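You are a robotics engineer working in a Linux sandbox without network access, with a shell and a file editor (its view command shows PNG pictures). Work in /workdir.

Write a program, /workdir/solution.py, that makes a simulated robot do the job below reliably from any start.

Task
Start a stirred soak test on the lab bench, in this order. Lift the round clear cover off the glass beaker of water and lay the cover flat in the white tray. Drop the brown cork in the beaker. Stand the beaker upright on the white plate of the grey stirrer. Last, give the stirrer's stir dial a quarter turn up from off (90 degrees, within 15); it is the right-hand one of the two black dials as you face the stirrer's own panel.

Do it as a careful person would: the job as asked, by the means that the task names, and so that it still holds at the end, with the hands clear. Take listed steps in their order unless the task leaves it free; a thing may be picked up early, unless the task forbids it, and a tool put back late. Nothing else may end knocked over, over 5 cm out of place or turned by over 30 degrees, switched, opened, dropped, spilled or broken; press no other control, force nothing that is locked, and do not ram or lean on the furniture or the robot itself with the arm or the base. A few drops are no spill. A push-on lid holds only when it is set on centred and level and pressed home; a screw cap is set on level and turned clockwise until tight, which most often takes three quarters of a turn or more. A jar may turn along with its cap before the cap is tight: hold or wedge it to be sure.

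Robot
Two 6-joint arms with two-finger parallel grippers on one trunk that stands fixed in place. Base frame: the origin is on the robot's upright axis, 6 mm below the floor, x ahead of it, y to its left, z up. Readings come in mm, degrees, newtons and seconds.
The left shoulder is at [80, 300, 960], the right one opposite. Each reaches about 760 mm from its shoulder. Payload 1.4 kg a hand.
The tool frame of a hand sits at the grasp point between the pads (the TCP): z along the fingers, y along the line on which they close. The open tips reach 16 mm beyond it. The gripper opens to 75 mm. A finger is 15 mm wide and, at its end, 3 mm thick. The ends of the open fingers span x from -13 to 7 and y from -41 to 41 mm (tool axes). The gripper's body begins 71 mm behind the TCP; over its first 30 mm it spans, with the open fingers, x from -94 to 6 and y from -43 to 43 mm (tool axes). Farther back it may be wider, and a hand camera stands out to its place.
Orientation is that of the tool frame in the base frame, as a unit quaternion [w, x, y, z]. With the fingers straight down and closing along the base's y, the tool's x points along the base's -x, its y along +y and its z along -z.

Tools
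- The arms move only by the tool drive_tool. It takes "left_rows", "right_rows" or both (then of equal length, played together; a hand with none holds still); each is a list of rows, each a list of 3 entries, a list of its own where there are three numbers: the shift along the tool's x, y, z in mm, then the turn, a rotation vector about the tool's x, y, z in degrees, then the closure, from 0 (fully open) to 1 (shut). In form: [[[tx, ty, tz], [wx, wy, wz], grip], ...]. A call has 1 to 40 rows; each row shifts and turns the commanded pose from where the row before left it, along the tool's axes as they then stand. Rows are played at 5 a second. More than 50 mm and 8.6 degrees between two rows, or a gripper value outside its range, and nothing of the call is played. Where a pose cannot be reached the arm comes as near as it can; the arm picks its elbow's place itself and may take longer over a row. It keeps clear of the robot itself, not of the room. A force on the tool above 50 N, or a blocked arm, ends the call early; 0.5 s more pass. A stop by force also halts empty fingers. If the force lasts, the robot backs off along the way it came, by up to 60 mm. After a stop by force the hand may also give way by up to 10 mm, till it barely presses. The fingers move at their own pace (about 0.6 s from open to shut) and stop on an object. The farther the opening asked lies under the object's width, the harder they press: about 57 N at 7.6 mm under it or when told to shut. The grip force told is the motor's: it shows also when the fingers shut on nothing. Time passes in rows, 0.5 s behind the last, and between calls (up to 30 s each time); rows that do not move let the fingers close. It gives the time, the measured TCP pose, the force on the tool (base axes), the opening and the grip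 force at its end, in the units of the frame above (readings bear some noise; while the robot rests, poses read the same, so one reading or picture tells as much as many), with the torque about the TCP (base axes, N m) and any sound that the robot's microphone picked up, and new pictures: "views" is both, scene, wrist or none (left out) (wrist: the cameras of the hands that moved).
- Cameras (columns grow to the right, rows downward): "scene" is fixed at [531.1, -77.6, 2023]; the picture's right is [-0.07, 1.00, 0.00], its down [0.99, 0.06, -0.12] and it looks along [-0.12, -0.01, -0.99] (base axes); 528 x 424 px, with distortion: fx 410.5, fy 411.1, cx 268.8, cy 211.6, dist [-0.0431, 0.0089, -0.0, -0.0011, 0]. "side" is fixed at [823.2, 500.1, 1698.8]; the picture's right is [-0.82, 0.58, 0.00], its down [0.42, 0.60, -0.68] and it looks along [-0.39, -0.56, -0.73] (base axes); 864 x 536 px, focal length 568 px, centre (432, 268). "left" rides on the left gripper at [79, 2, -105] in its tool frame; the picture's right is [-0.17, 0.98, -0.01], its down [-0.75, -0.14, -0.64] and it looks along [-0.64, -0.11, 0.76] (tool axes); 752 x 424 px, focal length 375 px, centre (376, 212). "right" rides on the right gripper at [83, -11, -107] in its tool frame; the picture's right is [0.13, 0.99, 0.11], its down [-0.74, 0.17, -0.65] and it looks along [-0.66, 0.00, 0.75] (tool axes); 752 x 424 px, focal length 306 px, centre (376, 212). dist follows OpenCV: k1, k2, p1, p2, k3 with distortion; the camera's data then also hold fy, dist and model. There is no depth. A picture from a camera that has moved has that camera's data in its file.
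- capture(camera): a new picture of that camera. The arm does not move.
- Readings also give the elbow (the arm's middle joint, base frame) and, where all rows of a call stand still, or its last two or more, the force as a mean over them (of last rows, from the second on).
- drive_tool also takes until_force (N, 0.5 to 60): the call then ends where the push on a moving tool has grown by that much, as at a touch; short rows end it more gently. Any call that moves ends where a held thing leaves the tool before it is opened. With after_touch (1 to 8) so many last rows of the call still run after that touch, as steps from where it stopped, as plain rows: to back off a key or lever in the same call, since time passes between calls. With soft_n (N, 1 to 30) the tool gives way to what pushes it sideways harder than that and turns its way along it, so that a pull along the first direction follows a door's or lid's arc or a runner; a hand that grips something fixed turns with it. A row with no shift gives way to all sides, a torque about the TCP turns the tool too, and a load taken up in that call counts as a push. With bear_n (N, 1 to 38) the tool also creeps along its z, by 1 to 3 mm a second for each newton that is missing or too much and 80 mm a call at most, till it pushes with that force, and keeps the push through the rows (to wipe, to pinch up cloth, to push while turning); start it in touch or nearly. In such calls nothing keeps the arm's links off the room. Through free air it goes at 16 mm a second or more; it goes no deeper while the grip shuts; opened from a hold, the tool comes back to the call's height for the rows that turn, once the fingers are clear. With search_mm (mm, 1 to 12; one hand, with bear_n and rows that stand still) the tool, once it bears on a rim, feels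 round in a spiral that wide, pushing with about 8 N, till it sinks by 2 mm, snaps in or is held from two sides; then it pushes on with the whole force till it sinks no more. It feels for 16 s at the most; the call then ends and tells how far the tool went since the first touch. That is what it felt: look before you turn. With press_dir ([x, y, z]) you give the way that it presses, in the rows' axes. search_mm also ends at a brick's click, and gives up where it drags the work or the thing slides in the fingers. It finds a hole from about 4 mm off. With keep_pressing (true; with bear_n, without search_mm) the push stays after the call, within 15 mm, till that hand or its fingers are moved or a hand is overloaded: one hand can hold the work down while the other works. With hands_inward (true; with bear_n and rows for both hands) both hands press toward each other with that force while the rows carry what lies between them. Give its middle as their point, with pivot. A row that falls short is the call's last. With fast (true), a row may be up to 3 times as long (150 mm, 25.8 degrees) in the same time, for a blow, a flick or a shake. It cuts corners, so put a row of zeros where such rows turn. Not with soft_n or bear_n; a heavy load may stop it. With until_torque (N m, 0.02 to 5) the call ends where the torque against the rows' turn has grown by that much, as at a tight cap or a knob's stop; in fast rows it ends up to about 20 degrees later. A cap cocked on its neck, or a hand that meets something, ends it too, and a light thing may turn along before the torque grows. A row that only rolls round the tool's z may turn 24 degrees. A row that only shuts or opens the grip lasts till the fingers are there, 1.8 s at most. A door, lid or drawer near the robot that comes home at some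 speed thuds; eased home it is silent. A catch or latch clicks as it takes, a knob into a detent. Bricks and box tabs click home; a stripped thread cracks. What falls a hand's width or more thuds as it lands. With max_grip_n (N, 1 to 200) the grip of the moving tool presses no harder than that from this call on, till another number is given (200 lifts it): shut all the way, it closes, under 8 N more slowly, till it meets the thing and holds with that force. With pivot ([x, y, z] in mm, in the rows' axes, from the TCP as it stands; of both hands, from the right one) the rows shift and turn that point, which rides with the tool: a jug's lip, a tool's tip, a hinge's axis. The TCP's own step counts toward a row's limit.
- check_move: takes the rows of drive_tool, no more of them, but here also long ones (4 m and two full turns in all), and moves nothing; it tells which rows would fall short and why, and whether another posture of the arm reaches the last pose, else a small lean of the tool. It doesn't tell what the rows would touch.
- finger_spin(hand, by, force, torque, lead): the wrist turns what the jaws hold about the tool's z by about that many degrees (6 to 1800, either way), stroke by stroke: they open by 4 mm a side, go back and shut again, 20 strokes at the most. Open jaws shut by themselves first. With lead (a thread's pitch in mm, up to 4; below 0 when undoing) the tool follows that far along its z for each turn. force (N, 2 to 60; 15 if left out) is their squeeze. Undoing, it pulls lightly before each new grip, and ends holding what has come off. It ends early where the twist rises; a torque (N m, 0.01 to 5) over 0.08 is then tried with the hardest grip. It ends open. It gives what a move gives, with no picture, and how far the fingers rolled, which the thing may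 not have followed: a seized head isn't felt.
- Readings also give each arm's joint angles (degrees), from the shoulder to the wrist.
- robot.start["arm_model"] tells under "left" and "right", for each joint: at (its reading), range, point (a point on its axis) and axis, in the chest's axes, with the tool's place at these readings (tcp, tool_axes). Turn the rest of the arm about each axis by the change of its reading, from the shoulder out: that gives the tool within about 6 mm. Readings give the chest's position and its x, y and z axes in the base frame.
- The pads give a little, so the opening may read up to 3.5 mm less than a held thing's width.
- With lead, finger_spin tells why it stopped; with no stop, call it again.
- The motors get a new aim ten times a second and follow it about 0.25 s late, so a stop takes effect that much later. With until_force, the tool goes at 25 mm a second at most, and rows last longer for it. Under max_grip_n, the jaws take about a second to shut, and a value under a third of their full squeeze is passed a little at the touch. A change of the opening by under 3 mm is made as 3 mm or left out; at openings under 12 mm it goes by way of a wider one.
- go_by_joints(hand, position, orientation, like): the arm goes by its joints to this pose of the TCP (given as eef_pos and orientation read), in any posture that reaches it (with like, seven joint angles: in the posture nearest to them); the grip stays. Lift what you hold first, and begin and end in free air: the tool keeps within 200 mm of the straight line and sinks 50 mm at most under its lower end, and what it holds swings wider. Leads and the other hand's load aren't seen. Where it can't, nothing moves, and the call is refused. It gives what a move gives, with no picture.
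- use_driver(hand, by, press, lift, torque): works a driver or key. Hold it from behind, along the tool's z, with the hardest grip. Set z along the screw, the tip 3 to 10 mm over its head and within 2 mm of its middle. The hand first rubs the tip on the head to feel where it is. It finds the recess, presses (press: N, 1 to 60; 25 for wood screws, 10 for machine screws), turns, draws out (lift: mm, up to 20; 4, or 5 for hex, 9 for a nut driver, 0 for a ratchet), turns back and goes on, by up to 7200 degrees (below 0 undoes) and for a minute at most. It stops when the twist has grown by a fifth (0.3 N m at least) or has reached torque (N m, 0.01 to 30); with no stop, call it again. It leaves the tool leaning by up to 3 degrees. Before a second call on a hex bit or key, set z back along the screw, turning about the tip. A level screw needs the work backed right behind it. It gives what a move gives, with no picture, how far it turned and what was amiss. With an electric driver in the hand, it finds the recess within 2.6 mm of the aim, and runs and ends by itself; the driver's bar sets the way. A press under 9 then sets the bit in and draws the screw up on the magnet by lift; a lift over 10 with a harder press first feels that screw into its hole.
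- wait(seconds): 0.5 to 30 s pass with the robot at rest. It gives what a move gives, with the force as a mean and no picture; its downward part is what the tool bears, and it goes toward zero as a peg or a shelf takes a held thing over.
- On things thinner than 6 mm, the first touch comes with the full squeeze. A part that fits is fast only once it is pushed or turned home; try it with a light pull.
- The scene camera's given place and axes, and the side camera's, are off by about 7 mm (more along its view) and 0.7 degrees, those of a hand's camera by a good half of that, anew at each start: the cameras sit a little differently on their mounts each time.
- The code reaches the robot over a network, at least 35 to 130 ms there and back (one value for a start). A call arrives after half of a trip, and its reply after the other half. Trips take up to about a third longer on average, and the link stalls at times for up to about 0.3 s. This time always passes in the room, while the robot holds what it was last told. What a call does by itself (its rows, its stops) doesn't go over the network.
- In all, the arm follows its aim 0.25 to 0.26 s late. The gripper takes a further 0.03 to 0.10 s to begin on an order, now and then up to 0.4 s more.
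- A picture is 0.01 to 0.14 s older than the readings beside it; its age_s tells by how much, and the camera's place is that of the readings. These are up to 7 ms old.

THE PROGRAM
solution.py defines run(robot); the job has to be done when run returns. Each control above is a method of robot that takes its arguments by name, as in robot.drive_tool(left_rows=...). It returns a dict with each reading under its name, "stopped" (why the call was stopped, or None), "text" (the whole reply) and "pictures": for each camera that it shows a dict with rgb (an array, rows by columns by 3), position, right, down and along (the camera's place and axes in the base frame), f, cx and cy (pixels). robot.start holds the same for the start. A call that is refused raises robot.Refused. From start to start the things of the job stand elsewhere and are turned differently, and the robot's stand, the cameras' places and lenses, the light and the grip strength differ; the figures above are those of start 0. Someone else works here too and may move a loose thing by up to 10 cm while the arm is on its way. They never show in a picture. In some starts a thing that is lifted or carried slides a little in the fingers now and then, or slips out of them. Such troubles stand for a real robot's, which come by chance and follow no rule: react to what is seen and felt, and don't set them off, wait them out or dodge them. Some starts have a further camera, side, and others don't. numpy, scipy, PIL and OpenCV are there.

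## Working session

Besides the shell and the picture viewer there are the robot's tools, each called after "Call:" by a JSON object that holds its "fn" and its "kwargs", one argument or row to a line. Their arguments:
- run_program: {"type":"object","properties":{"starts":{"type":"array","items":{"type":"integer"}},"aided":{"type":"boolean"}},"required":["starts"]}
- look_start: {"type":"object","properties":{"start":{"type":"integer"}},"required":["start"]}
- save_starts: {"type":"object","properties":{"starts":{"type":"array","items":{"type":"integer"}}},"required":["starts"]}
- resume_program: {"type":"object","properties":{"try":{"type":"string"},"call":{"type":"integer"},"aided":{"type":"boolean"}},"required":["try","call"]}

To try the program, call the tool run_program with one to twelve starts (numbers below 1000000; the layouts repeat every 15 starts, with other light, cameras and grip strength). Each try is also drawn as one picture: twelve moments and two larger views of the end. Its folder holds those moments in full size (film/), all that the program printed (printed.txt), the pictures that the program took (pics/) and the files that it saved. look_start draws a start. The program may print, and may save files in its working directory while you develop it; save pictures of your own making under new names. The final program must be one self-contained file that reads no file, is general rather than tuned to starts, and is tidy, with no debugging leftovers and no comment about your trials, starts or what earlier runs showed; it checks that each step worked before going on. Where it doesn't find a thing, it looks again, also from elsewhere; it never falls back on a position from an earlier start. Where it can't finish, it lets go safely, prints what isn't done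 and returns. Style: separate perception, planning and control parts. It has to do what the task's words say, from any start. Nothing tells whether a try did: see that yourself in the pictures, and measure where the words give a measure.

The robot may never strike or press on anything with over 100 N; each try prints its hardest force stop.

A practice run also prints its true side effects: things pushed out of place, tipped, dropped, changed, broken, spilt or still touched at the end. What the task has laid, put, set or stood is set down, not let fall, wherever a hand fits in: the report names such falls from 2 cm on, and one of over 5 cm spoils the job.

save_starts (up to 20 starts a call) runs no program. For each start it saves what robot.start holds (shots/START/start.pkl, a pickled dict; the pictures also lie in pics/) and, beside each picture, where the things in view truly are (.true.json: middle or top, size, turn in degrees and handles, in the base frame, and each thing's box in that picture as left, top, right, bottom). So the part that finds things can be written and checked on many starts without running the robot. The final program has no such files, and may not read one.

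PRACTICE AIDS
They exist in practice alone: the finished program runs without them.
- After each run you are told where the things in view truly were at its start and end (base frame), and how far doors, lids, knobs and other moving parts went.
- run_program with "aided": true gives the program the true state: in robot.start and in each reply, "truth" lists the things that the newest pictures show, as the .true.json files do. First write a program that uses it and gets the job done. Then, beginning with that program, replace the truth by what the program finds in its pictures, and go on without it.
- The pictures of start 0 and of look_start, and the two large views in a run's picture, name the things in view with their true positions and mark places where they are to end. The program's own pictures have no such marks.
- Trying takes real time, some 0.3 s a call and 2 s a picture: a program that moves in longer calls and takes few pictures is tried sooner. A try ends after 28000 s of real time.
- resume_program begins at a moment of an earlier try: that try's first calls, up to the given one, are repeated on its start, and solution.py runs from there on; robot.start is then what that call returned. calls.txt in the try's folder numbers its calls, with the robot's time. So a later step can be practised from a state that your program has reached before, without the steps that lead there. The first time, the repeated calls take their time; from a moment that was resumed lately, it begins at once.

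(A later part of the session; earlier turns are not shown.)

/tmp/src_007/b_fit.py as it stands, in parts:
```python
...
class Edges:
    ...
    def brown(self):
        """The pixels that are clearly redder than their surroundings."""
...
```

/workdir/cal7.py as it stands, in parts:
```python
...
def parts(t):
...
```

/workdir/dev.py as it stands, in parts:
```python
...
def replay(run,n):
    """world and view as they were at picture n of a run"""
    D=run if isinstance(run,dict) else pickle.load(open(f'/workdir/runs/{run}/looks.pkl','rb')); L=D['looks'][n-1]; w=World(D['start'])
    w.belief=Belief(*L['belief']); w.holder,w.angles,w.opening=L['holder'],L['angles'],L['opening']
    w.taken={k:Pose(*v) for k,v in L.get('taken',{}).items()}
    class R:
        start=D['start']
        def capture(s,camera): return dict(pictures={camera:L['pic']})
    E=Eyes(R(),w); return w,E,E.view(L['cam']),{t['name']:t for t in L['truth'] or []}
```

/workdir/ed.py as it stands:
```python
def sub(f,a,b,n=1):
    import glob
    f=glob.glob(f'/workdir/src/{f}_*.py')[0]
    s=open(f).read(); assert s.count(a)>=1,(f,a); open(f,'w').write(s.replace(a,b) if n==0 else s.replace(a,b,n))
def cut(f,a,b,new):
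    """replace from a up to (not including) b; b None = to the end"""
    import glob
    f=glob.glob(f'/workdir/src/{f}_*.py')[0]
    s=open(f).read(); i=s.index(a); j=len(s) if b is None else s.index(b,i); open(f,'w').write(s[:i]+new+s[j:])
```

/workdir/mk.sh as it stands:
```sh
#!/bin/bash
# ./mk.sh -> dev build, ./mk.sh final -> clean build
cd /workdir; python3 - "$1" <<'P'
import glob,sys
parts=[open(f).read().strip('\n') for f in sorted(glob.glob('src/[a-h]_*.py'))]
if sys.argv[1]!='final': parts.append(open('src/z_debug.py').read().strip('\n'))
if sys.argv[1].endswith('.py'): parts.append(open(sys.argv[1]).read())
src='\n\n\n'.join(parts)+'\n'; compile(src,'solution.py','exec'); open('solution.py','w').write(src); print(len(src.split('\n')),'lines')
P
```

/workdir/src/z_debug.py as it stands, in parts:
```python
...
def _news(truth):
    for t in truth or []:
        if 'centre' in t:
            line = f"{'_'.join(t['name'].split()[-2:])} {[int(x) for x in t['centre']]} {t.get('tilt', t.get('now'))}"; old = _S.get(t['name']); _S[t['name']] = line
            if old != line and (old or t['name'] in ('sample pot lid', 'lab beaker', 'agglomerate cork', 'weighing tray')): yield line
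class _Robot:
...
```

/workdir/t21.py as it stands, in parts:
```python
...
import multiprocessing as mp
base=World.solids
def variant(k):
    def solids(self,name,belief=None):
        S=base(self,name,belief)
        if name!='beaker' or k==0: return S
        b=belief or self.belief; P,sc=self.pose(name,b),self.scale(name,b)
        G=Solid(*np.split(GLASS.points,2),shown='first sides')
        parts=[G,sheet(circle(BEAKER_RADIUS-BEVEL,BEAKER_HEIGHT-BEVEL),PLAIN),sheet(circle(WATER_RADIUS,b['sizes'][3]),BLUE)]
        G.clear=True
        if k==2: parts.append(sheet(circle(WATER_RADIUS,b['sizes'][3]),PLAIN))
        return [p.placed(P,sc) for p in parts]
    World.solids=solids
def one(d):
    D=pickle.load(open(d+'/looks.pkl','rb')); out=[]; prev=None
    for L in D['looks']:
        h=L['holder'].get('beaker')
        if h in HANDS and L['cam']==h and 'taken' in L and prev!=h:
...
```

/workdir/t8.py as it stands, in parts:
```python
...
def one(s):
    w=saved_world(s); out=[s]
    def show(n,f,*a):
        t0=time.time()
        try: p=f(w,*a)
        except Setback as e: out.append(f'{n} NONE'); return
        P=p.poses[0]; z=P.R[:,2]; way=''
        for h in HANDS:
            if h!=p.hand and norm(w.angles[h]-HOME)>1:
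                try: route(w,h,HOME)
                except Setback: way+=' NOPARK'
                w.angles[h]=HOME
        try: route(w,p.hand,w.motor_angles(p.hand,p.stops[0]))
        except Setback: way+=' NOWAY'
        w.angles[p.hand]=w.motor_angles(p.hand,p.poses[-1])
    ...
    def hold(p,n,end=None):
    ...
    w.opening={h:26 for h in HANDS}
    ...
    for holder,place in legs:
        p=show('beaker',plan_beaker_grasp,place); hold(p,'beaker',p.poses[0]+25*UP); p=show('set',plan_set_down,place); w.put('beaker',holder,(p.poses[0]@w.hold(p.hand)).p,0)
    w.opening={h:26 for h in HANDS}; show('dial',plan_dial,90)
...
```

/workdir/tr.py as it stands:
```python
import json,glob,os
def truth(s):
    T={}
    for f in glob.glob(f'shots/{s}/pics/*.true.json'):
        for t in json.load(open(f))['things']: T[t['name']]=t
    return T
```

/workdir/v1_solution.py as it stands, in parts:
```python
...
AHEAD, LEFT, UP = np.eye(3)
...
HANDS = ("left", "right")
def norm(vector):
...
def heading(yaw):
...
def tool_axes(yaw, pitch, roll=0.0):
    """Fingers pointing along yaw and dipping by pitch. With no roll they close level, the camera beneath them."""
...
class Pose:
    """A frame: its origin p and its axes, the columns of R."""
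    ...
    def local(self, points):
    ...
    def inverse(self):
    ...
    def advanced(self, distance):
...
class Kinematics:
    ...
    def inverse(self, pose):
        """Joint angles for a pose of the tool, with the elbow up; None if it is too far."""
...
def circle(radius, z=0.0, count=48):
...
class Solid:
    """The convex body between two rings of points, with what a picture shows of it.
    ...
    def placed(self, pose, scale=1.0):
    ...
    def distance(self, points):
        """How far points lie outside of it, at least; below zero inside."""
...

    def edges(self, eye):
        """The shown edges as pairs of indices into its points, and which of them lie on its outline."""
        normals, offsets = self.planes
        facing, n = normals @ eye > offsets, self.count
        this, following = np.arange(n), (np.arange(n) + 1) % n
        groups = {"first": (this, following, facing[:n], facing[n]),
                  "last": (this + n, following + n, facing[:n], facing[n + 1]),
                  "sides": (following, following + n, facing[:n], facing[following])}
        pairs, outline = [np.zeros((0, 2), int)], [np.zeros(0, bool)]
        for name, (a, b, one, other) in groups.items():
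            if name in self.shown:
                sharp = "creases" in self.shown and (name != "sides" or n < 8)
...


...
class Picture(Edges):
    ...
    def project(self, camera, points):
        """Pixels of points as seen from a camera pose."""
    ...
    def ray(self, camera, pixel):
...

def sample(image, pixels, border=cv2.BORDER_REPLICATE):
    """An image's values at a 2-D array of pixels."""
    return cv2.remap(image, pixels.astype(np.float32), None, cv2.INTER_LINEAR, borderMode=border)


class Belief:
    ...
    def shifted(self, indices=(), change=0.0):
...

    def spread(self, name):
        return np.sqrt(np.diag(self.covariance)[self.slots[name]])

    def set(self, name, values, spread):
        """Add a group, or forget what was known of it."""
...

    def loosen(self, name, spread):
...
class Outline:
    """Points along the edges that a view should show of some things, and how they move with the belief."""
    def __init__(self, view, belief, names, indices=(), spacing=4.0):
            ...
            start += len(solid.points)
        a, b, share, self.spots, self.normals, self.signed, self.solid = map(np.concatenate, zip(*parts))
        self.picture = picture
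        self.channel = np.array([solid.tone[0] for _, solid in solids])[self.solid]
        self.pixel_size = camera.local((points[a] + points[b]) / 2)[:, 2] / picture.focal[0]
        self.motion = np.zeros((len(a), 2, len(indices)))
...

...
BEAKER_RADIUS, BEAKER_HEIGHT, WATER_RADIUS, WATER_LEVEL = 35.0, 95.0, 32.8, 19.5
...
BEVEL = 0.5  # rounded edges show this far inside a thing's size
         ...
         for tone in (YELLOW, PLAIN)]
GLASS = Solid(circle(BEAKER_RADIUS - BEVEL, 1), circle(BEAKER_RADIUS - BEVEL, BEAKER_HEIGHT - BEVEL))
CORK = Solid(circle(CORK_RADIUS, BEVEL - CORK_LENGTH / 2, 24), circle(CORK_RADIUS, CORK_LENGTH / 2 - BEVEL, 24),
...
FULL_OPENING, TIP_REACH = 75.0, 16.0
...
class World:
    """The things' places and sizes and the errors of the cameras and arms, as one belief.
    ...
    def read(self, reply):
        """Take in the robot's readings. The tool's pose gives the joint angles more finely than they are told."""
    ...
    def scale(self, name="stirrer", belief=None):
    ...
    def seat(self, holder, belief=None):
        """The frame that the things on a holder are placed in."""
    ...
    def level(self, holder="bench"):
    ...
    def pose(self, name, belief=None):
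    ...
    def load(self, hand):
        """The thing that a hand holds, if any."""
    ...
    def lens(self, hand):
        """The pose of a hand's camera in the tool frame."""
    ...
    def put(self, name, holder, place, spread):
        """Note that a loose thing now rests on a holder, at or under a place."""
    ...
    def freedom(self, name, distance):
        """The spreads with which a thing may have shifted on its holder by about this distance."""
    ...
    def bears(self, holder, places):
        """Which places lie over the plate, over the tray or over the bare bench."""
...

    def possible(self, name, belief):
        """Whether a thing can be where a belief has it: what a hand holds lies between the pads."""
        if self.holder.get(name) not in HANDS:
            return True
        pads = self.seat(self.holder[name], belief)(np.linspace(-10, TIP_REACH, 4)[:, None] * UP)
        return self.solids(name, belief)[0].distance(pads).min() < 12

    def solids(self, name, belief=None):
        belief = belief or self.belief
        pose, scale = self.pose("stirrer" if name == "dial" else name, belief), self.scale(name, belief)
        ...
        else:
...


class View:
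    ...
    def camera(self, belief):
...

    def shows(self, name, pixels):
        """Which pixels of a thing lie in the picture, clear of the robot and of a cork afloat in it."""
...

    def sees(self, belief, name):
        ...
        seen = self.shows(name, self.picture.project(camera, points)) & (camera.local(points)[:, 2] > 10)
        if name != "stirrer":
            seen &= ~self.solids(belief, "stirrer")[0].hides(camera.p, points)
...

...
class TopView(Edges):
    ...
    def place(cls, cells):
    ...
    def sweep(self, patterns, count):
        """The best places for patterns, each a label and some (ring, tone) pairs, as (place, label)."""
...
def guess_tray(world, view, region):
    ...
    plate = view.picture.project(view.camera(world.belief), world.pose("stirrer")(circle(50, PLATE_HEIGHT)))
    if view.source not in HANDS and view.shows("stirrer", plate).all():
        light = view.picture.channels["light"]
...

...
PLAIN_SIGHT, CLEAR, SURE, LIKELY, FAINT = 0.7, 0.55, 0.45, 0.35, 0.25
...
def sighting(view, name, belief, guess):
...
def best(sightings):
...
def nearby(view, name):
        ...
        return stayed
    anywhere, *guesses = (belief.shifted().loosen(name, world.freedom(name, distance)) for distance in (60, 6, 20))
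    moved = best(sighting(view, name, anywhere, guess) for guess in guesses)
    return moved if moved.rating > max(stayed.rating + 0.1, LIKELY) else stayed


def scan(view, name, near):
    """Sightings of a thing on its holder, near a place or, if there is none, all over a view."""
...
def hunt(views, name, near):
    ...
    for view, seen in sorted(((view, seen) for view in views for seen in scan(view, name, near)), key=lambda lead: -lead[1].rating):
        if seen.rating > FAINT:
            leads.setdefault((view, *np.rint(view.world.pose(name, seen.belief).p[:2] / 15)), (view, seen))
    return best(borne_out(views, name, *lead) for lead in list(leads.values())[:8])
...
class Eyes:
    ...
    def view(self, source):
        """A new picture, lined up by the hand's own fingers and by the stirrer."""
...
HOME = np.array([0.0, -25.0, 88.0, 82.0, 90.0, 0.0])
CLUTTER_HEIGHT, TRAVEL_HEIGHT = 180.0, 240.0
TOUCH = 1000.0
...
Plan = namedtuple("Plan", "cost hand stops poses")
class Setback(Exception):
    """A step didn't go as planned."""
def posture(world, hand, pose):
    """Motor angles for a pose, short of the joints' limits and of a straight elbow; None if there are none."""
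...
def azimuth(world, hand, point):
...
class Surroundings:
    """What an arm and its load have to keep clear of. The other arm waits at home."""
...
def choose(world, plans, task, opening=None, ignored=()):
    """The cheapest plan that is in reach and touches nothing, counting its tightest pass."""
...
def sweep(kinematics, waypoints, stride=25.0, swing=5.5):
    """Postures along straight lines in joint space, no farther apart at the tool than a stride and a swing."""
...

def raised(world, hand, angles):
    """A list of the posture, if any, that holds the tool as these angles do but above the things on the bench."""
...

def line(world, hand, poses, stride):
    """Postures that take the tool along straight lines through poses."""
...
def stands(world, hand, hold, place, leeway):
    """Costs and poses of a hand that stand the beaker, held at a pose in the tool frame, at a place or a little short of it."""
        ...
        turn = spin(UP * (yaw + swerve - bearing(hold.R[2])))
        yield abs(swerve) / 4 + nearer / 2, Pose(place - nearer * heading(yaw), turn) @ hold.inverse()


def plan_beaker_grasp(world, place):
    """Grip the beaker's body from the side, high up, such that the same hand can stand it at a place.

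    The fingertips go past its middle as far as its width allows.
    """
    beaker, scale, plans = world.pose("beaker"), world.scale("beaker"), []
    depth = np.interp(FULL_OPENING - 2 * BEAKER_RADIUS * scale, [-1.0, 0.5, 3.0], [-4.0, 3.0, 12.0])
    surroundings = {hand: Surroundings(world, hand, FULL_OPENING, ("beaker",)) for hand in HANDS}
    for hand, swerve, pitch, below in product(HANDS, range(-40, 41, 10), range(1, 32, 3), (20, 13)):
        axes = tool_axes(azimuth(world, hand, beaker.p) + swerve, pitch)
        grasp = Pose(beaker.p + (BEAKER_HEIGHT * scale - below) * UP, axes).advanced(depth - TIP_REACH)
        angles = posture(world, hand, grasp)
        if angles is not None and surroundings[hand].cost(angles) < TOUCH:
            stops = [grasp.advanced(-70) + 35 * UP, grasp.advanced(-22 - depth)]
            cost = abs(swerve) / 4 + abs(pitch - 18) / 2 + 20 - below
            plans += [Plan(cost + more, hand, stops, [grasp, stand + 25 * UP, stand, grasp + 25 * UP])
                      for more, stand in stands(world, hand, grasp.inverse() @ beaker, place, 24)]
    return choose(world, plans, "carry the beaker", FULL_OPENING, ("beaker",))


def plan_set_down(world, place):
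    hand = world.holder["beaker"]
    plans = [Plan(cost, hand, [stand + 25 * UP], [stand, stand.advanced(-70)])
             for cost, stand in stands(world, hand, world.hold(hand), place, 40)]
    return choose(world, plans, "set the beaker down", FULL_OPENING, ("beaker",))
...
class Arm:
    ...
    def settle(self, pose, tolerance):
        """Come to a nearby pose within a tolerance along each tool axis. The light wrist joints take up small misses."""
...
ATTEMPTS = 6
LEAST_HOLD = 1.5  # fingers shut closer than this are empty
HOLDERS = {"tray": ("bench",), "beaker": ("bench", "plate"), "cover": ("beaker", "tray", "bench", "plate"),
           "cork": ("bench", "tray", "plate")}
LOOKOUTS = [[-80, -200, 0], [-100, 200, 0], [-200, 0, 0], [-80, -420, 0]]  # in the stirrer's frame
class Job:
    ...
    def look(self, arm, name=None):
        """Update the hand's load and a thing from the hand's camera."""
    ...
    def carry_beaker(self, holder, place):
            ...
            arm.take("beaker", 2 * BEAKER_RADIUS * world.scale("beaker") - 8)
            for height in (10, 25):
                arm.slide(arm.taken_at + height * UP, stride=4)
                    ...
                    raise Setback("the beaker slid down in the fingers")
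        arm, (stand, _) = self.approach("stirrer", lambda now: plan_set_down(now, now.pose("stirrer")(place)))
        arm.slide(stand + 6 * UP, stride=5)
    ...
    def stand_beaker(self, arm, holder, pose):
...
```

View /workdir/v/a.png

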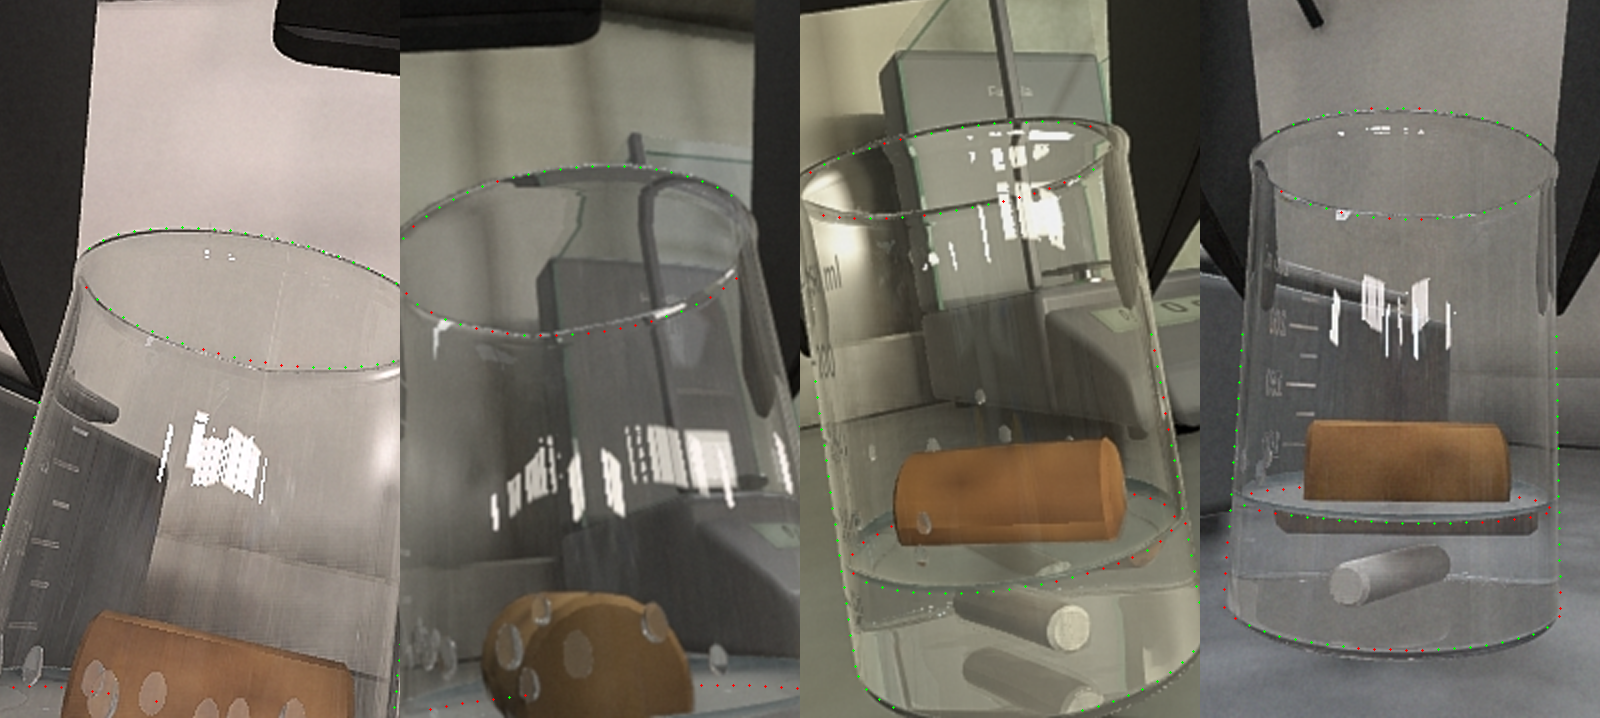

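```bash
cd /workdir && grep -n 'creases\|\.ray(\|def ray\|\.spread(\|outer' src/[a-g]_*.py | cut -c1-170; cat > t23.py <<'E'
"""resting/held uncovered beaker: true rating and best false one, per model variant"""
import dev
from dev import *
import multiprocessing as mp
E0=Solid.edges
def edges(self,eye):
    p,o=E0(self,eye)
    if 'rim' in self.shown:
        n=self.count; p=np.vstack([p,np.c_[np.arange(n),(np.arange(n)+1)%n]+n]); o=np.r_[o,np.zeros(n,bool)]
    return p,o
Solid.edges=edges
V=[Solid(circle(34.5,1),circle(34.5,94.5)),Solid(circle(34.5,1),circle(34.5,94.5),shown='first sides rim'),Solid(circle(34.5,1),circle(34.8,94),shown='first sides rim')]
def one(d):
    D=pickle.load(open(d+'/looks.pkl','rb')); res=[]
    for L,N in zip(D['looks'],D['looks'][1:]):
        h=L['holder'].get('beaker')
        if h is None or 'taken' not in L or h!=N['holder']['beaker']: continue
        w,E,v,T=replay(D,L['n']); B=w.belief
        if 'lab beaker' not in T or norm((w.pose('beaker').p-T['lab beaker']['centre'])[:2])>12: continue
        if len(Outline(v,B,['beaker']).spots)<15: continue
        kind=('held' if h in HANDS else 'covered' if L['holder'].get('cover')=='beaker' else 'open')+' '+(v.source if v.source not in HANDS else 'low' if v.camera(B).p[2]<w.seat('beaker').p[2] else 'high')
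        row=[]
        for g in V:
            dev.GLASS=g; R=[]; loose=B.shifted().loosen('beaker',w.freedom('beaker',60))
            for k,dd in enumerate([(0,0),(14,0),(-14,0),(0,14),(0,-14)]):
                gs=B.shifted(B.slots['beaker'][[0,2 if h in HANDS else 1]],dd).loosen('beaker',w.freedom('beaker',4 if k else 1))
                R.append(sighting(v,'beaker',loose,gs))
            f=best(r for r in R if norm((r.belief['beaker']-R[0].belief['beaker'])[:3])>7); row+=[R[0].rating,f.rating]
        res.append((kind,row))
    return res
with mp.Pool(2) as P: res=sum(P.map(one,sorted(glob.glob('runs/'+sys.argv[1])),1),[])
for k in sorted({k for k,_ in res}):
    A=np.array([r for kk,r in res if kk==k]); m=A[:,::2]-A[:,1::2]
    print(k.ljust(14),len(A),'true',A[:,::2].mean(0),'min',A[:,::2].min(0),'margin',m.mean(0),'<.05:',(m<.05).sum(0))
E
time python3 t23.py '01[12]_start[34][1-8]*'
```

```text
src/a_geom.py:168:    shown names the edges to look for: first and last ring, sides, and creases that face the camera.
src/a_geom.py:213:                sharp = "creases" in self.shown and (name != "sides" or n < 8)
src/b_fit.py:67:    def ray(self, camera, pixel):
src/b_fit.py:145:            pairs, outer = solid.edges(camera.p)
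src/b_fit.py:163:            signed = (outer[edge] | solid.clear) & (solid.tone[1] != 0)
src/c_world.py:54:    outer = oblong(length + 2 * TRAY_RIM, width + 2 * TRAY_RIM, 0, 14)
src/c_world.py:55:    return [(oblong(length, width, 0, 7), DARK), (outer, PALE), (outer, PLAIN)]
src/e_plan.py:42:            inner, outer = oblong(length, width), oblong(length + 2 * TRAY_RIM, width + 2 * TRAY_RIM)
src/e_plan.py:44:                wall = np.array([inner[side - 1], outer[side - 1], outer[side], inner[side]])
covered high   23 true [0.68 0.69 0.69] min [0.52 0.52 0.57] margin [0.68 0.69 0.69] <.05: [0 0 0]
covered low    6 true [0.65 0.65 0.62] min [0.52 0.5  0.46] margin [0.37 0.28 0.27] <.05: [1 0 0]
covered side   1 true [0.64 0.62 0.63] min [0.64 0.62 0.63] margin [0.64 0.62 0.63] <.05: [0 0 0]
held low       26 true [0.79 0.76 0.76] min [0.64 0.62 0.61] margin [0.48 0.65 0.6 ] <.05: [0 0 0]
open high      54 true [0.65 0.66 0.66] min [0.48 0.49 0.51] margin [0.43 0.56 0.53] <.05: [8 6 6]
open low       60 true [0.58 0.55 0.56] min [0.34 0.32 0.33] margin [0.21 0.28 0.3 ] <.05: [21 16 11]
open scene     14 true [0.63 0.63 0.63] min [0.45 0.39 0.46] margin [0.36 0.36 0.42] <.05: [1 0 0]
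open side      16 true [0.63 0.64 0.64] min [0.47 0.53 0.52] margin [0.24 0.38 0.37] <.05: [2 1 1]
real	3m49.833s
user	7m3.852s
sys	0m1.355s
```

```bash
cd /workdir && python3 - <<'E'
from ed import *
sub('a','''shown names the edges to look for: first and last ring, sides, and creases that face the camera.''','''shown names the edges to look for: its outline along the first ring, the last ring and the sides, and the whole rim.''')
cut('a','    def edges(self, eye):',None,'''    def edges(self, eye):
        """The shown edges as pairs of indices into its points."""
        normals, offsets = self.planes
        facing, n = normals @ eye > offsets, self.count
        this, following = np.arange(n), (np.arange(n) + 1) % n
        groups = {"first": (this, following, facing[:n] != facing[n]),
                  "last": (this + n, following + n, facing[:n] != facing[n + 1]),
                  "sides": (following, following + n, facing[:n] != facing[following]),
                  "rim": (this + n, following + n, this)}
        return np.vstack([np.zeros((0, 2), int)] + [np.c_[a, b][drawn] for name, (a, b, drawn) in groups.items() if name in self.shown])
''')
cut('b','\n    def ray(self','\n\ndef sample','')
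cut('b','    def spread(self, name):','    def set(self','')
sub('b','''            pairs, outer = solid.edges(camera.p)
            pairs += start
''','''            pairs = solid.edges(camera.p) + start
''')
sub('b','''            signed = (outer[edge] | solid.clear) & (solid.tone[1] != 0)
            parts.append([part[seen] for part in (a, b, share, spots, normals, signed, np.full(len(a), index))])
''','''            parts.append([part[seen] for part in (a, b, share, spots, normals, np.full(len(a), index))])
''')
sub('b','''        a, b, share, self.spots, self.normals, self.signed, self.solid = map(np.concatenate, zip(*parts))
        self.picture = picture
        self.channel = np.array([solid.tone[0] for _, solid in solids])[self.solid]
''','''        a, b, share, self.spots, self.normals, owner = map(np.concatenate, zip(*parts))
        self.picture = picture
        self.channel = np.array([solid.tone[0] for _, solid in solids])[owner]
        self.signed = np.array([solid.tone[1] != 0 for _, solid in solids])[owner]
''')
sub('c','GLASS = Solid(circle(BEAKER_RADIUS - BEVEL, 1), circle(BEAKER_RADIUS - BEVEL, BEAKER_HEIGHT - BEVEL))','GLASS = Solid(circle(BEAKER_RADIUS - BEVEL, 1), circle(BEAKER_RADIUS - 0.2, BEAKER_HEIGHT - 1), shown="first sides rim")')
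s=open('t23.py').read()
i=s.index('E0=Solid.edges'); j=s.index('def one')
s=s[:i]+'''base=World.solids
def variant(r):
    def solids(self,name,belief=None):
        S=base(self,name,belief)
        if name!='beaker' or not r: return S
        b=belief or self.belief
        return S+[Solid(circle(r,25),circle(r,90),shown='sides',clear=True).placed(self.pose(name,b),self.scale(name,b))]
    World.solids=solids
H0=Solid.hides
def hides(self,eye,points,slack=3.0):
    h=H0(self,eye,points,slack)
    if 'rim' in self.shown and len(points) and np.ptp(points[:,2])>20: h[:]=False
    return h
Solid.hides=hides
V=[0,31.0,31.8,32.6]
'''+s[j:].replace('dev.GLASS=g','variant(g)').replace("        row=[]\n","        row=[]\n        if 'low' not in kind: continue\n")
open('t23.py','w').write(s)
E
time python3 t23.py '01[12]_start[34][1-8]*'
```

```text
covered low    6 true [0.62 0.6  0.6  0.61] min [0.46 0.44 0.43 0.44] margin [0.27 0.42 0.33 0.43] <.05: [0 0 0 0]
held low       26 true [0.76 0.7  0.72 0.73] min [0.61 0.56 0.59 0.59] margin [0.6  0.6  0.66 0.61] <.05: [0 1 0 0]
open low       62 true [0.55 0.53 0.54 0.53] min [0.33 0.32 0.33 0.29] margin [0.29 0.28 0.32 0.3 ] <.05: [12 14 14 18]
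real	3m19.599s
user	6m12.724s
sys	0m1.182s
```

```bash
cd /workdir && python3 - <<'E'
from ed import *
sub('a','"rim": (this + n, following + n, this)}','"rim": (this + n, following + n, np.full(n, True))}')
sub('d','''    anywhere, *guesses = (belief.shifted().loosen(name, world.freedom(name, distance)) for distance in (60, 6, 20))
''','''    anywhere, *guesses = (belief.shifted().loosen(name, world.freedom(name, distance)) for distance in (60, 6, 20))
    if world.holder[name] in HANDS:
        down = -world.seat(world.holder[name]).R[2]
        guesses += [belief.shifted(belief.slots[name][:3], slide * down).loosen(name, world.freedom(name, 4))
                    for slide in (8, 16, 24, 32)]
''')
cut('e','def raised(world, hand, angles):','def line(','''def raised(world, hand, angles, height):
    """A list of the posture, if any, that holds the tool as these angles do but no lower than a height."""
    tool = world.tool(hand, angles)
    lift, inward = max(height - tool.p[2], 0) * UP, -heading(azimuth(world, hand, tool.p))
    options = [posture(world, hand, tool + (lift + back * inward)) for back in range(0, 200, 20)]
    return [option for option in options if option is not None][:1]


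def route(world, hand, goal):
    """Postures that lead to a goal: directly, at the height of the higher end, or by a detour above the bench."""
    start, surroundings = world.angles[hand], Surroundings(world, hand)
    heights = max(world.tool(hand, end).p[2] for end in (start, goal)), world.level() + TRAVEL_HEIGHT
    ascents, descents = ([[]] + [raised(world, hand, end, height) for height in heights] for end in (start, goal))
    paths = [sweep(world.kinematics[hand], [start, *sum(detour, []), goal]) for detour in product(ascents, ([], [HOME]), descents)]
    least, chosen = np.inf, None
    for path in sorted(paths, key=len):
        if len(path) >= least:
            break
        costs = [1 + surroundings.cost(angles, 25.0) for angles in path]
        if max(costs[2:], default=0) < TOUCH and sum(costs) < least:
            least, chosen = sum(costs), path
    if chosen is None:
        raise Setback(f"the {hand} arm has no clear way")
    return chosen


''')
cut('e','def plan_beaker_grasp(','def plan_set_down','''def plan_beaker_grasp(world, place):
    """Grip the beaker from the side, best halfway up, such that the same hand can stand it at a place.

    The fingertips go past its axis as far as its width allows.
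    """
    beaker, mouth, plans = world.pose("beaker"), world.seat("beaker").p, []
    depth = np.interp(FULL_OPENING - 2 * BEAKER_RADIUS * world.scale("beaker"), [-1.0, 0.5, 3.0], [-4.0, 3.0, 12.0])
    surroundings = {hand: Surroundings(world, hand, FULL_OPENING, ("beaker",)) for hand in HANDS}
    for hand, swerve, pitch in product(HANDS, range(-40, 41, 10), range(1, 35, 3)):
        axes, grasps = tool_axes(azimuth(world, hand, mouth) + swerve, pitch), []
        for higher in range(0, 31, 5):
            grasp = Pose(mouth + (higher - 43) * UP, axes).advanced(depth - TIP_REACH)
            angles = posture(world, hand, grasp)
            grasps.append((TOUCH if angles is None else higher + surroundings[hand].cost(angles), higher, grasp))
        tightness, higher, grasp = min(grasps)
        if tightness < TOUCH:
            stops = [grasp.advanced(-70) + 35 * UP, grasp.advanced(-22 - depth)]
            cost = abs(swerve) / 4 + abs(pitch - 28) / 4 + higher
            plans += [Plan(cost + more, hand, stops, [grasp, stand + 25 * UP, stand, grasp + 25 * UP])
                      for more, stand in stands(world, hand, grasp.inverse() @ beaker, place, 24)]
    return choose(world, plans, "carry the beaker", FULL_OPENING, ("beaker",))


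''')
cut('g','            for height in (10, 25):','        arm, (stand, _)','''            gripped = world.seat("beaker").local(arm.tool.p)[2]
            arm.slide(arm.taken_at + 18 * UP, stride=4)
            arm.settle(arm.taken_at + 18 * UP, 5.0)
            self.look(arm)
            if world.seat("beaker").local(arm.tool.p)[2] > max(gripped + 6, -SAFE_GRIP):
                self.stand_beaker(arm, "bench", arm.tool + (world.level() - world.pose("beaker").p[2]) * UP)
                raise Setback("the beaker slid down in the fingers")
''')
sub('g','LEAST_HOLD = 1.5  # fingers shut closer than this are empty\n','LEAST_HOLD = 1.5  # fingers shut closer than this are empty\nSAFE_GRIP = 28.0  # a beaker that slides till it is held closer to its rim than this is gripped anew\n')
s=open('t8.py').read()
s=s.replace("p=show('beaker',plan_beaker_grasp,place); hold","p=show('beaker',plan_beaker_grasp,place); out.append(f\"below {-w.seat('beaker').local(p.poses[0].p)[2]:.0f} cam {(p.poses[0](w.lens(p.hand).p)[2]-w.level()):.0f}\"); hold").replace("w.put('beaker',holder,(p.poses[0]@w.hold(p.hand)).p,0)","w.put('beaker',holder,(p.poses[0]@w.hold(p.hand)).p,0); out.append(f\"short {norm(w.pose('beaker').p-place):.0f}\")").replace("    legs=[","    if os.environ.get('B'): del out[1:]\n    legs=[")
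open('t8.py','w').write(s)
E
time B=1 python3 t8.py | sort -n
```

```text
0 beaker l c79 y10 p10 r0 | below 11 cam 31 set l c12 y0 p10 r-0 | short 24 dial r c0 y-45 p9 r0 |
1 beaker r c76 y20 p16 r0 3s | below 12 cam 33 set r c32 y-15 p16 r-0 | short 32 dial r c0 y-48 p9 r0 |
2 beaker l c9 y20 p34 r0 | below 41 cam 36 set l c0 y-0 p34 r0 | short 0 dial l c12 y11 p29 r0 |
3 beaker r c20 y0 p28 r0 | below 35 cam 41 set r c7 y-0 p28 r0 | short 8 dial r c2 y-50 p19 r0 |
4 beaker l c10 y30 p34 r0 | below 41 cam 38 set l c0 y0 p34 r-0 | short 0 dial l c5 y24 p19 r0 |
5 beaker r c15 y20 p31 r0 | below 41 cam 36 set r c9 y15 p31 r0 | short 0 dial r c5 y-72 p29 r-0 |
6 beaker l c39 y0 p25 r0 | below 31 cam 38 set l c22 y-0 p25 r0 | short 40 dial l c0 y-5 p9 r0 |
7 beaker l c18 y20 p28 r0 | below 39 cam 41 set l c1 y-0 p28 r-0 | short 0 dial r c0 y-36 p9 r0 |
8 beaker r c2 y0 p34 r0 | below 41 cam 39 set r c0 y-0 p34 r-0 | short 0 dial l c31 y8 p9 r0 |
9 beaker l c65 y20 p13 r0 3s | below 10 cam 34 set l c22 y-15 p13 r0 | short 32 dial l c13 y23 p9 r0 |
10 beaker l c11 y30 p31 r0 | below 41 cam 38 set l c2 y0 p31 r-0 | short 0 dial l c0 y25 p9 r0 |
11 RELAY [-100.   20.    0.] beaker r c4 y10 p34 r0 | below 41 cam 43 set r c0 y-0 p34 r-0 | short 0 beaker l c28 y10 p7 r0 6s | below 43 cam -20 set l c21 y-30 p7 r-0 | short 24 dial r c0 y-13 p9 r0 |
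12 beaker l c9 y30 p34 r0 | below 41 cam 42 set l c0 y-0 p34 r0 | short 0 dial l c0 y30 p9 r0 |
13 beaker l c13 y20 p31 r0 | below 36 cam 38 set l c0 y0 p31 r-0 | short 0 dial l c0 y29 p9 r0 |
14 beaker r c5 y-10 p34 r0 | below 41 cam 37 set r c0 y0 p34 r-0 | short 0 dial r c6 y-72 p29 r-0 |
real	0m58.765s
user	1m52.081s
sys	0m0.542s
```

```bash
cd /workdir && python3 - <<'E'
from ed import *
sub('e','yield abs(swerve) / 4 + nearer / 2,','yield abs(swerve) / 4 + (nearer / 5) ** 2,')
cut('e','        for higher in range(0, 31, 5):','    return choose(world, plans, "carry','''        for higher in range(0, 31, 5):
            grasp = Pose(mouth + (higher - 44) * UP, axes).advanced(depth - TIP_REACH)
            angles, risk = posture(world, hand, grasp), (higher / 3.5) ** 2
            grasps.append((TOUCH if angles is None else risk + surroundings[hand].cost(angles), risk, grasp))
        tightness, risk, grasp = min(grasps)
        if tightness < TOUCH:
            stops = [grasp.advanced(-70) + 35 * UP, grasp.advanced(-22 - depth)]
            cost = abs(swerve) / 4 + abs(pitch - 28) / 4 + risk
            plans += [Plan(cost + more, hand, stops, [grasp, stand + 25 * UP, stand, grasp + 25 * UP])
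                      for more, stand in stands(world, hand, grasp.inverse() @ beaker, place, 32)]
''')
E
time B=1 python3 t8.py $(seq 0 19) | sort -n
```

```text
0 beaker l c118 y10 p10 r0 | below 17 cam 25 set l c14 y0 p10 r-0 | short 8 dial r c0 y-45 p9 r0 |
1 beaker r c88 y20 p22 r0 3s | below 28 cam 30 set r c63 y-0 p22 r-0 | short 24 dial r c0 y-48 p9 r0 |
2 beaker l c9 y20 p34 r0 | below 37 cam 40 set l c0 y-0 p34 r0 | short 0 dial l c12 y11 p29 r0 |
3 beaker r c18 y0 p28 r0 | below 36 cam 40 set r c5 y-0 p28 r0 | short 8 dial r c2 y-50 p19 r0 |
4 beaker l c11 y30 p34 r0 | below 42 cam 37 set l c0 y0 p34 r-0 | short 0 dial l c5 y24 p19 r0 |
5 beaker r c15 y20 p34 r0 | below 42 cam 42 set r c9 y15 p34 r0 | short 0 dial r c5 y-72 p29 r-0 |
6 beaker l c48 y0 p22 r0 3s | below 27 cam 35 set l c20 y-0 p22 r0 | short 8 dial l c0 y-5 p9 r0 |
7 beaker l c16 y30 p25 r0 | below 36 cam 37 set l c1 y-0 p25 r-0 | short 0 dial r c0 y-36 p9 r0 |
8 beaker r c2 y0 p34 r0 | below 42 cam 38 set r c0 y-0 p34 r-0 | short 0 dial l c31 y8 p9 r0 |
9 beaker l c78 y20 p19 r0 | below 25 cam 32 set l c48 y-0 p19 r0 | short 24 dial l c13 y23 p9 r0 |
10 beaker l c11 y30 p31 r0 | below 42 cam 37 set l c2 y0 p31 r-0 | short 0 dial l c0 y25 p9 r0 |
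11 RELAY [-100.   20.    0.] beaker r c4 y10 p34 r0 | below 42 cam 42 set r c0 y-0 p34 r-0 | short 0 beaker l c36 y10 p7 r0 6s | below 44 cam -21 set l c28 y-30 p7 r-0 | short 16 dial r c0 y-13 p9 r0 |
12 beaker l c9 y30 p34 r0 | below 42 cam 41 set l c0 y-0 p34 r0 | short 0 dial l c0 y30 p9 r0 |
13 beaker l c11 y20 p31 r0 | below 37 cam 37 set l c0 y0 p31 r-0 | short 0 dial l c0 y29 p9 r0 |
14 beaker r c5 y-10 p34 r0 | below 42 cam 36 set r c0 y0 p34 r-0 | short 0 dial r c6 y-72 p29 r-0 |
15 beaker l c119 y10 p10 r0 | below 17 cam 24 set l c13 y-0 p10 r0 | short 8 dial r c0 y-45 p9 r0 |
16 beaker r c85 y20 p22 r0 | below 28 cam 29 set r c51 y-0 p22 r0 | short 24 dial r c0 y-48 p9 r0 |
17 beaker l c8 y10 p34 r0 | below 37 cam 38 set l c0 y-0 p34 r-0 | short 0 dial l c13 y11 p29 r0 |
18 beaker r c13 y0 p28 r0 | below 36 cam 42 set r c0 y-0 p28 r0 | short 0 dial r c2 y-49 p19 r0 |
19 beaker l c11 y30 p34 r0 | below 37 cam 40 set l c0 y0 p34 r0 | short 0 dial l c10 y24 p19 r0 |
real	1m15.889s
user	2m27.319s
sys	0m0.848s
```

```bash
cd /workdir && python3 - <<'E'
from ed import *
sub('e','''        axes, grasps = tool_axes(azimuth(world, hand, mouth) + swerve, pitch), []
''','''        yaw, grasps = azimuth(world, hand, mouth) + swerve, []
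''')
sub('e','(higher - 44) * UP, axes)','(higher - 44) * UP, tool_axes(yaw, pitch))')
sub('e','stops = [grasp.advanced(-70) + 35 * UP, grasp.advanced(-22 - depth)]','stops = [Pose(mouth - 80 * heading(yaw) + 20 * UP, tool_axes(yaw, 40)), grasp.advanced(-22 - depth)]')
cut('c','    def possible(self, name, belief):','    def solids(self, name, belief=None)','''    def possible(self, name, belief):
        """Whether a thing can be where a belief has it: between the pads of its hand, or over what it rests on."""
        holder = self.holder.get(name)
        if holder in HANDS:
            pads = self.seat(holder, belief)(np.linspace(-10, TIP_REACH, 4)[:, None] * UP)
            return self.solids(name, belief)[0].distance(pads).min() < 12
        return name not in self.LOOSE or self.bears(holder, self.pose(name, belief).p)

''')
cut('c','    def shows(self, name, pixels):','        if name != "stirrer":','''    def frames(self, pixels, past_robot=True):
        """Which pixels lie in the picture and, if asked, clear of the robot."""
        column, row = np.clip(pixels, 0, self.picture.size - 1).astype(int).T
        return np.all((pixels > 3) & (pixels < self.picture.size - 4), 1) & (self.free[row, column] >= past_robot)

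    def shows(self, name, pixels):
        """Which pixels of a thing are in view. A cork afloat hides a part of the beaker."""
        column, row = np.clip(pixels, 0, self.picture.size - 1).astype(int).T
        corked = self.picture.brown[row, column] * (name == "beaker" and "cork" not in self.world.holder)
        return self.frames(pixels, name != self.source) & (corked == 0)

    def sees(self, belief, name):
        """Whether most of a thing lies in the picture, clear of the robot and the stirrer."""
        camera, points = self.camera(belief), self.solids(belief, name)[0].points
        seen = self.frames(self.picture.project(camera, points)) & (camera.local(points)[:, 2] > 10)
''')
sub('d','view.shows("stirrer", plate).all()','view.frames(plate).all()')
sub('d','''        if seen.rating > FAINT:
            leads''','''        if seen.rating > FAINT and (name == "edge" or view.sees(seen.belief, name)):
            leads''')
E
time B=1 python3 t8.py $(seq 0 16) | sort -n; ls *.py
```

```text
0 RELAY [-120.   40.    0.] beaker r c1 y0 p31 r0 | below 38 cam 47 set r c0 y-0 p31 r0 | short 0 beaker l c48 y0 p19 r0 6s | below 40 cam 21 set l c46 y0 p19 r-0 | short 24 dial r c0 y-45 p9 r0 |
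1 beaker r c88 y20 p22 r0 3s | below 28 cam 30 set r c63 y-0 p22 r-0 | short 24 dial r c0 y-48 p9 r0 |
2 beaker l c9 y20 p34 r0 | below 37 cam 40 set l c0 y-0 p34 r0 | short 0 dial l c12 y11 p29 r0 |
3 beaker r c18 y0 p28 r0 | below 36 cam 40 set r c5 y-0 p28 r0 | short 8 dial r c2 y-50 p19 r0 |
4 beaker l c11 y30 p34 r0 | below 42 cam 37 set l c0 y0 p34 r-0 | short 0 dial l c5 y24 p19 r0 |
5 beaker r c15 y20 p34 r0 | below 42 cam 42 set r c9 y15 p34 r0 | short 0 dial r c5 y-72 p29 r-0 |
6 beaker l c48 y0 p22 r0 | below 27 cam 35 set l c20 y-0 p22 r0 | short 8 dial l c0 y-5 p9 r0 |
7 beaker l c20 y20 p31 r0 | below 40 cam 47 set l c8 y-0 p31 r-0 | short 8 dial r c0 y-36 p9 r0 |
8 beaker r c2 y0 p34 r0 | below 42 cam 38 set r c0 y-0 p34 r-0 | short 0 dial l c31 y8 p9 r0 |
9 beaker l c141 y0 p16 r0 | below 11 cam 40 set l c39 y-0 p16 r0 | short 16 dial l c13 y23 p9 r0 |
10 beaker l c11 y30 p31 r0 | below 42 cam 37 set l c2 y0 p31 r-0 | short 0 dial l c0 y25 p9 r0 |
11 RELAY [-100.   20.    0.] beaker r c4 y10 p34 r0 | below 42 cam 42 set r c0 y-0 p34 r-0 | short 0 beaker l c36 y10 p7 r0 6s | below 44 cam -21 set l c28 y-30 p7 r-0 | short 16 dial r c0 y-13 p9 r0 |
12 beaker l c9 y30 p34 r0 | below 42 cam 41 set l c0 y-0 p34 r0 | short 0 dial l c0 y30 p9 r0 |
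13 beaker l c11 y20 p31 r0 | below 37 cam 37 set l c0 y0 p31 r-0 | short 0 dial l c0 y29 p9 r0 |
14 beaker r c5 y-10 p34 r0 | below 42 cam 36 set r c0 y0 p34 r-0 | short 0 dial r c6 y-72 p29 r-0 |
15 RELAY [-120.   40.    0.] beaker r c1 y0 p28 r0 | below 38 cam 40 set r c0 y0 p28 r-0 | short 0 beaker l c44 y0 p16 r0 7s | below 41 cam 13 set l c41 y-0 p16 r-0 | short 8 dial r c0 y-45 p9 r0 |
16 beaker r c85 y20 p22 r0 | below 28 cam 29 set r c51 y-0 p22 r0 | short 24 dial r c0 y-48 p9 r0 |
cal.py
cal2.py
cal3.py
cal4.py
cal5.py
cal6.py
cal7.py
dev.py
dry.py
ed.py
ev.py
fm.py
inj_move.py
ov.py
pm.py
solution.py
t1.py
t10.py
t11.py
t12.py
t13.py
t14.py
t15.py
t16.py
t17.py
t18.py
t19.py
t2.py
t20.py
t21.py
t22.py
t23.py
t3.py
t4.py
t5.py
t6.py
t7.py
t8.py
t9.py
tr.py
v1_solution.py
vw.py
real	1m23.309s
user	2m31.574s
sys	0m0.624s
```

```bash
cd /workdir && python3 - <<'E'
from ed import *
sub('e','Pose(mouth - 80 * heading(yaw) + 20 * UP, tool_axes(yaw, 40))','Pose(mouth - 85 * heading(yaw) + 20 * UP, tool_axes(yaw, pitch + 12))')
E
time B=1 python3 t8.py 0 1 6 7 9 11 8 5 15 | sort -n; cat inj_move.py; cat dry.py
```

```text
0 beaker l c118 y10 p10 r0 | below 17 cam 25 set l c14 y0 p10 r-0 | short 8 dial r c0 y-45 p9 r0 |
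1 beaker r c88 y20 p22 r0 3s | below 28 cam 30 set r c63 y-0 p22 r-0 | short 24 dial r c0 y-48 p9 r0 |
5 beaker r c15 y20 p34 r0 | below 42 cam 42 set r c9 y15 p34 r0 | short 0 dial r c5 y-72 p29 r-0 |
6 beaker l c48 y0 p22 r0 | below 27 cam 35 set l c20 y-0 p22 r0 | short 8 dial l c0 y-5 p9 r0 |
7 beaker l c19 y20 p28 r0 | below 40 cam 40 set l c0 y-0 p28 r-0 | short 0 dial r c0 y-36 p9 r0 |
8 beaker r c2 y0 p34 r0 | below 42 cam 38 set r c0 y-0 p34 r-0 | short 0 dial l c31 y8 p9 r0 |
9 beaker l c78 y20 p19 r0 | below 25 cam 32 set l c48 y-0 p19 r0 | short 24 dial l c13 y23 p9 r0 |
11 RELAY [-100.   20.    0.] beaker r c4 y10 p34 r0 | below 42 cam 42 set r c0 y-0 p34 r-0 | short 0 beaker l c36 y10 p7 r0 6s | below 44 cam -21 set l c28 y-30 p7 r-0 | short 16 dial r c0 y-13 p9 r0 |
15 beaker l c119 y10 p10 r0 | below 17 cam 24 set l c13 y-0 p10 r0 | short 8 dial r c0 y-45 p9 r0 |
# dev: no side camera; each target is believed to be 60-100 mm from where it is
def _noside(b, r, s, *a): s.fixed = ['scene']
_wrap(Eyes, '__init__', _noside)
_done = set(); _ap = Job.approach
def _approach(s, name, planner, opening=None):
    w = s.world; key = name, planner.__name__
    if key not in _done and name != 'stirrer':
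        _done.add(key); rnd = _S.setdefault('rnd', np.random.default_rng(int(abs(w.mounts['left'].p[1]) * 1e4)))
        s.take_arm(planner(w).hand); keep = w.belief
        for _ in range(40):
            d = rnd.uniform(40, 100) * heading(rnd.uniform(0, 360)); w.belief = keep.shifted(keep.slots[name][:2], d[:2])
            pts = np.vstack([x.points for n, x in hulls(w) if n == name]) * FLAT + (w.level() + 20) * UP
            if w.pose('edge').local(pts)[:, 0].min() > 10 and all(x.distance(pts).min() > 15 for n, x in hulls(w) if n not in (name, 'edge', 'cover')) and (name == 'tray' or w.bears('bench', pts).all()):
                try: planner(w); log('  INJECT', name, d); break
                except Setback: pass
        else: w.belief = keep
    return _ap(s, name, planner, opening)
Job.approach = _approach
"""dry run of solution.py: ideal arms, perception stubbed after the survey. dry.py START"""
import os,sys,pickle
os.environ['OMP_NUM_THREADS']='1'
s=int(sys.argv[1]); start=pickle.load(open(f'shots/{s}/start.pkl','rb')); src=open('solution.py').read()
os.makedirs('/tmp/dry',exist_ok=True); os.chdir('/tmp/dry'); exec(compile(src,'/workdir/solution.py','exec'))
class Fake:
    class Refused(Exception): pass
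    def __init__(s): s.start=start; s.r=dict(start); s.r.update(stopped=None,text=''); s.m={h:read_pose(start,h).inverse()@Picture(start['pictures'][h]).pose for h in HANDS}
    def put(s,h,P): s.r[h+'_eef_pos']=P.p.tolist(); s.r[h+'_orientation']=np.roll(Rotation.from_matrix(P.R).as_quat(),1).tolist()
    def drive_tool(s,**k):
        for h in HANDS:
            if h+'_rows' in k:
                P=read_pose(s.r,h); assert len(k[h+'_rows'])<=40
                for t,w,g in k[h+'_rows']: assert norm(t)<50 and norm(w)<8.6; P=P.nudged([*t,*w])
                s.put(h,P); o=s.r[h+'_opening']; s.r[h+'_opening']=75*(1-g) if g<1 else {26:4,64:41,75:70}.get(round(o),o)
        return dict(s.r)
    def go_by_joints(s,**k): return dict(s.r)
    def wait(s,**k): return dict(s.r)
    def capture(s,camera):
        p=dict(start['pictures'][camera])
        if camera in HANDS: C=read_pose(s.r,camera)@s.m[camera]; p.update(position=C.p,right=C.R[:,0],down=C.R[:,1],along=C.R[:,2],rgb=p['rgb']*0+99)
        return dict(pictures={camera:p})
_f=fit; live=[True]
class O:
    def support(s): return .8
def fit(v,n,b,g): return _f(v,n,b,g) if live[0] and v.source=='scene' else (v.world.belief if n==['dial'] else b,O())
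_s=Job.survey
def sv(s): _s(s); live[0]=False
_scan=scan; scan=lambda v,*a: _scan(v,*a) if v.source=='scene' else []
Job.survey=sv; cork_is_afloat=lambda *a:True
run(Fake()); print(os.popen("grep -E 'SETBACK|END|PLAN' out.txt | cut -c1-60 | uniq | tail -${N:-3}; grep -A30 Traceback out.txt | grep -v '~\\|\\^' | tail -8").read())
real	0m39.966s
user	1m13.442s
sys	0m0.390s
```

```bash
cd /workdir && ./mk.sh && N=12 python3 dry.py 11
```

```text
1893 lines
The soak test is running.
  PLAN look at the bench left c15 y0 p50 r0 0.0s
  PLAN take the cork left c49 y6 p60 r0 0.3s
  PLAN hold the cork over the beaker left c47 y15 p5 r0 0.3s
  PLAN look at the bench right c10 y-1 p60 r0 0.0s
  SETBACK no hand has the reach and the room to carry the be
  PLAN carry the beaker left c41 y10 p7 r0 4.0s
  PLAN carry the beaker right c4 y10 p34 r0 0.0s
  PLAN set the beaker down right c0 y-0 p34 r-0 0.0s
  PLAN carry the beaker left c41 y10 p7 r0 4.0s
  PLAN set the beaker down left c34 y-30 p7 r-0 0.1s
  PLAN turn the stir dial right c1 y-13 p9 r0 0.0s
END calls 129 real 27 clock 0.0
```

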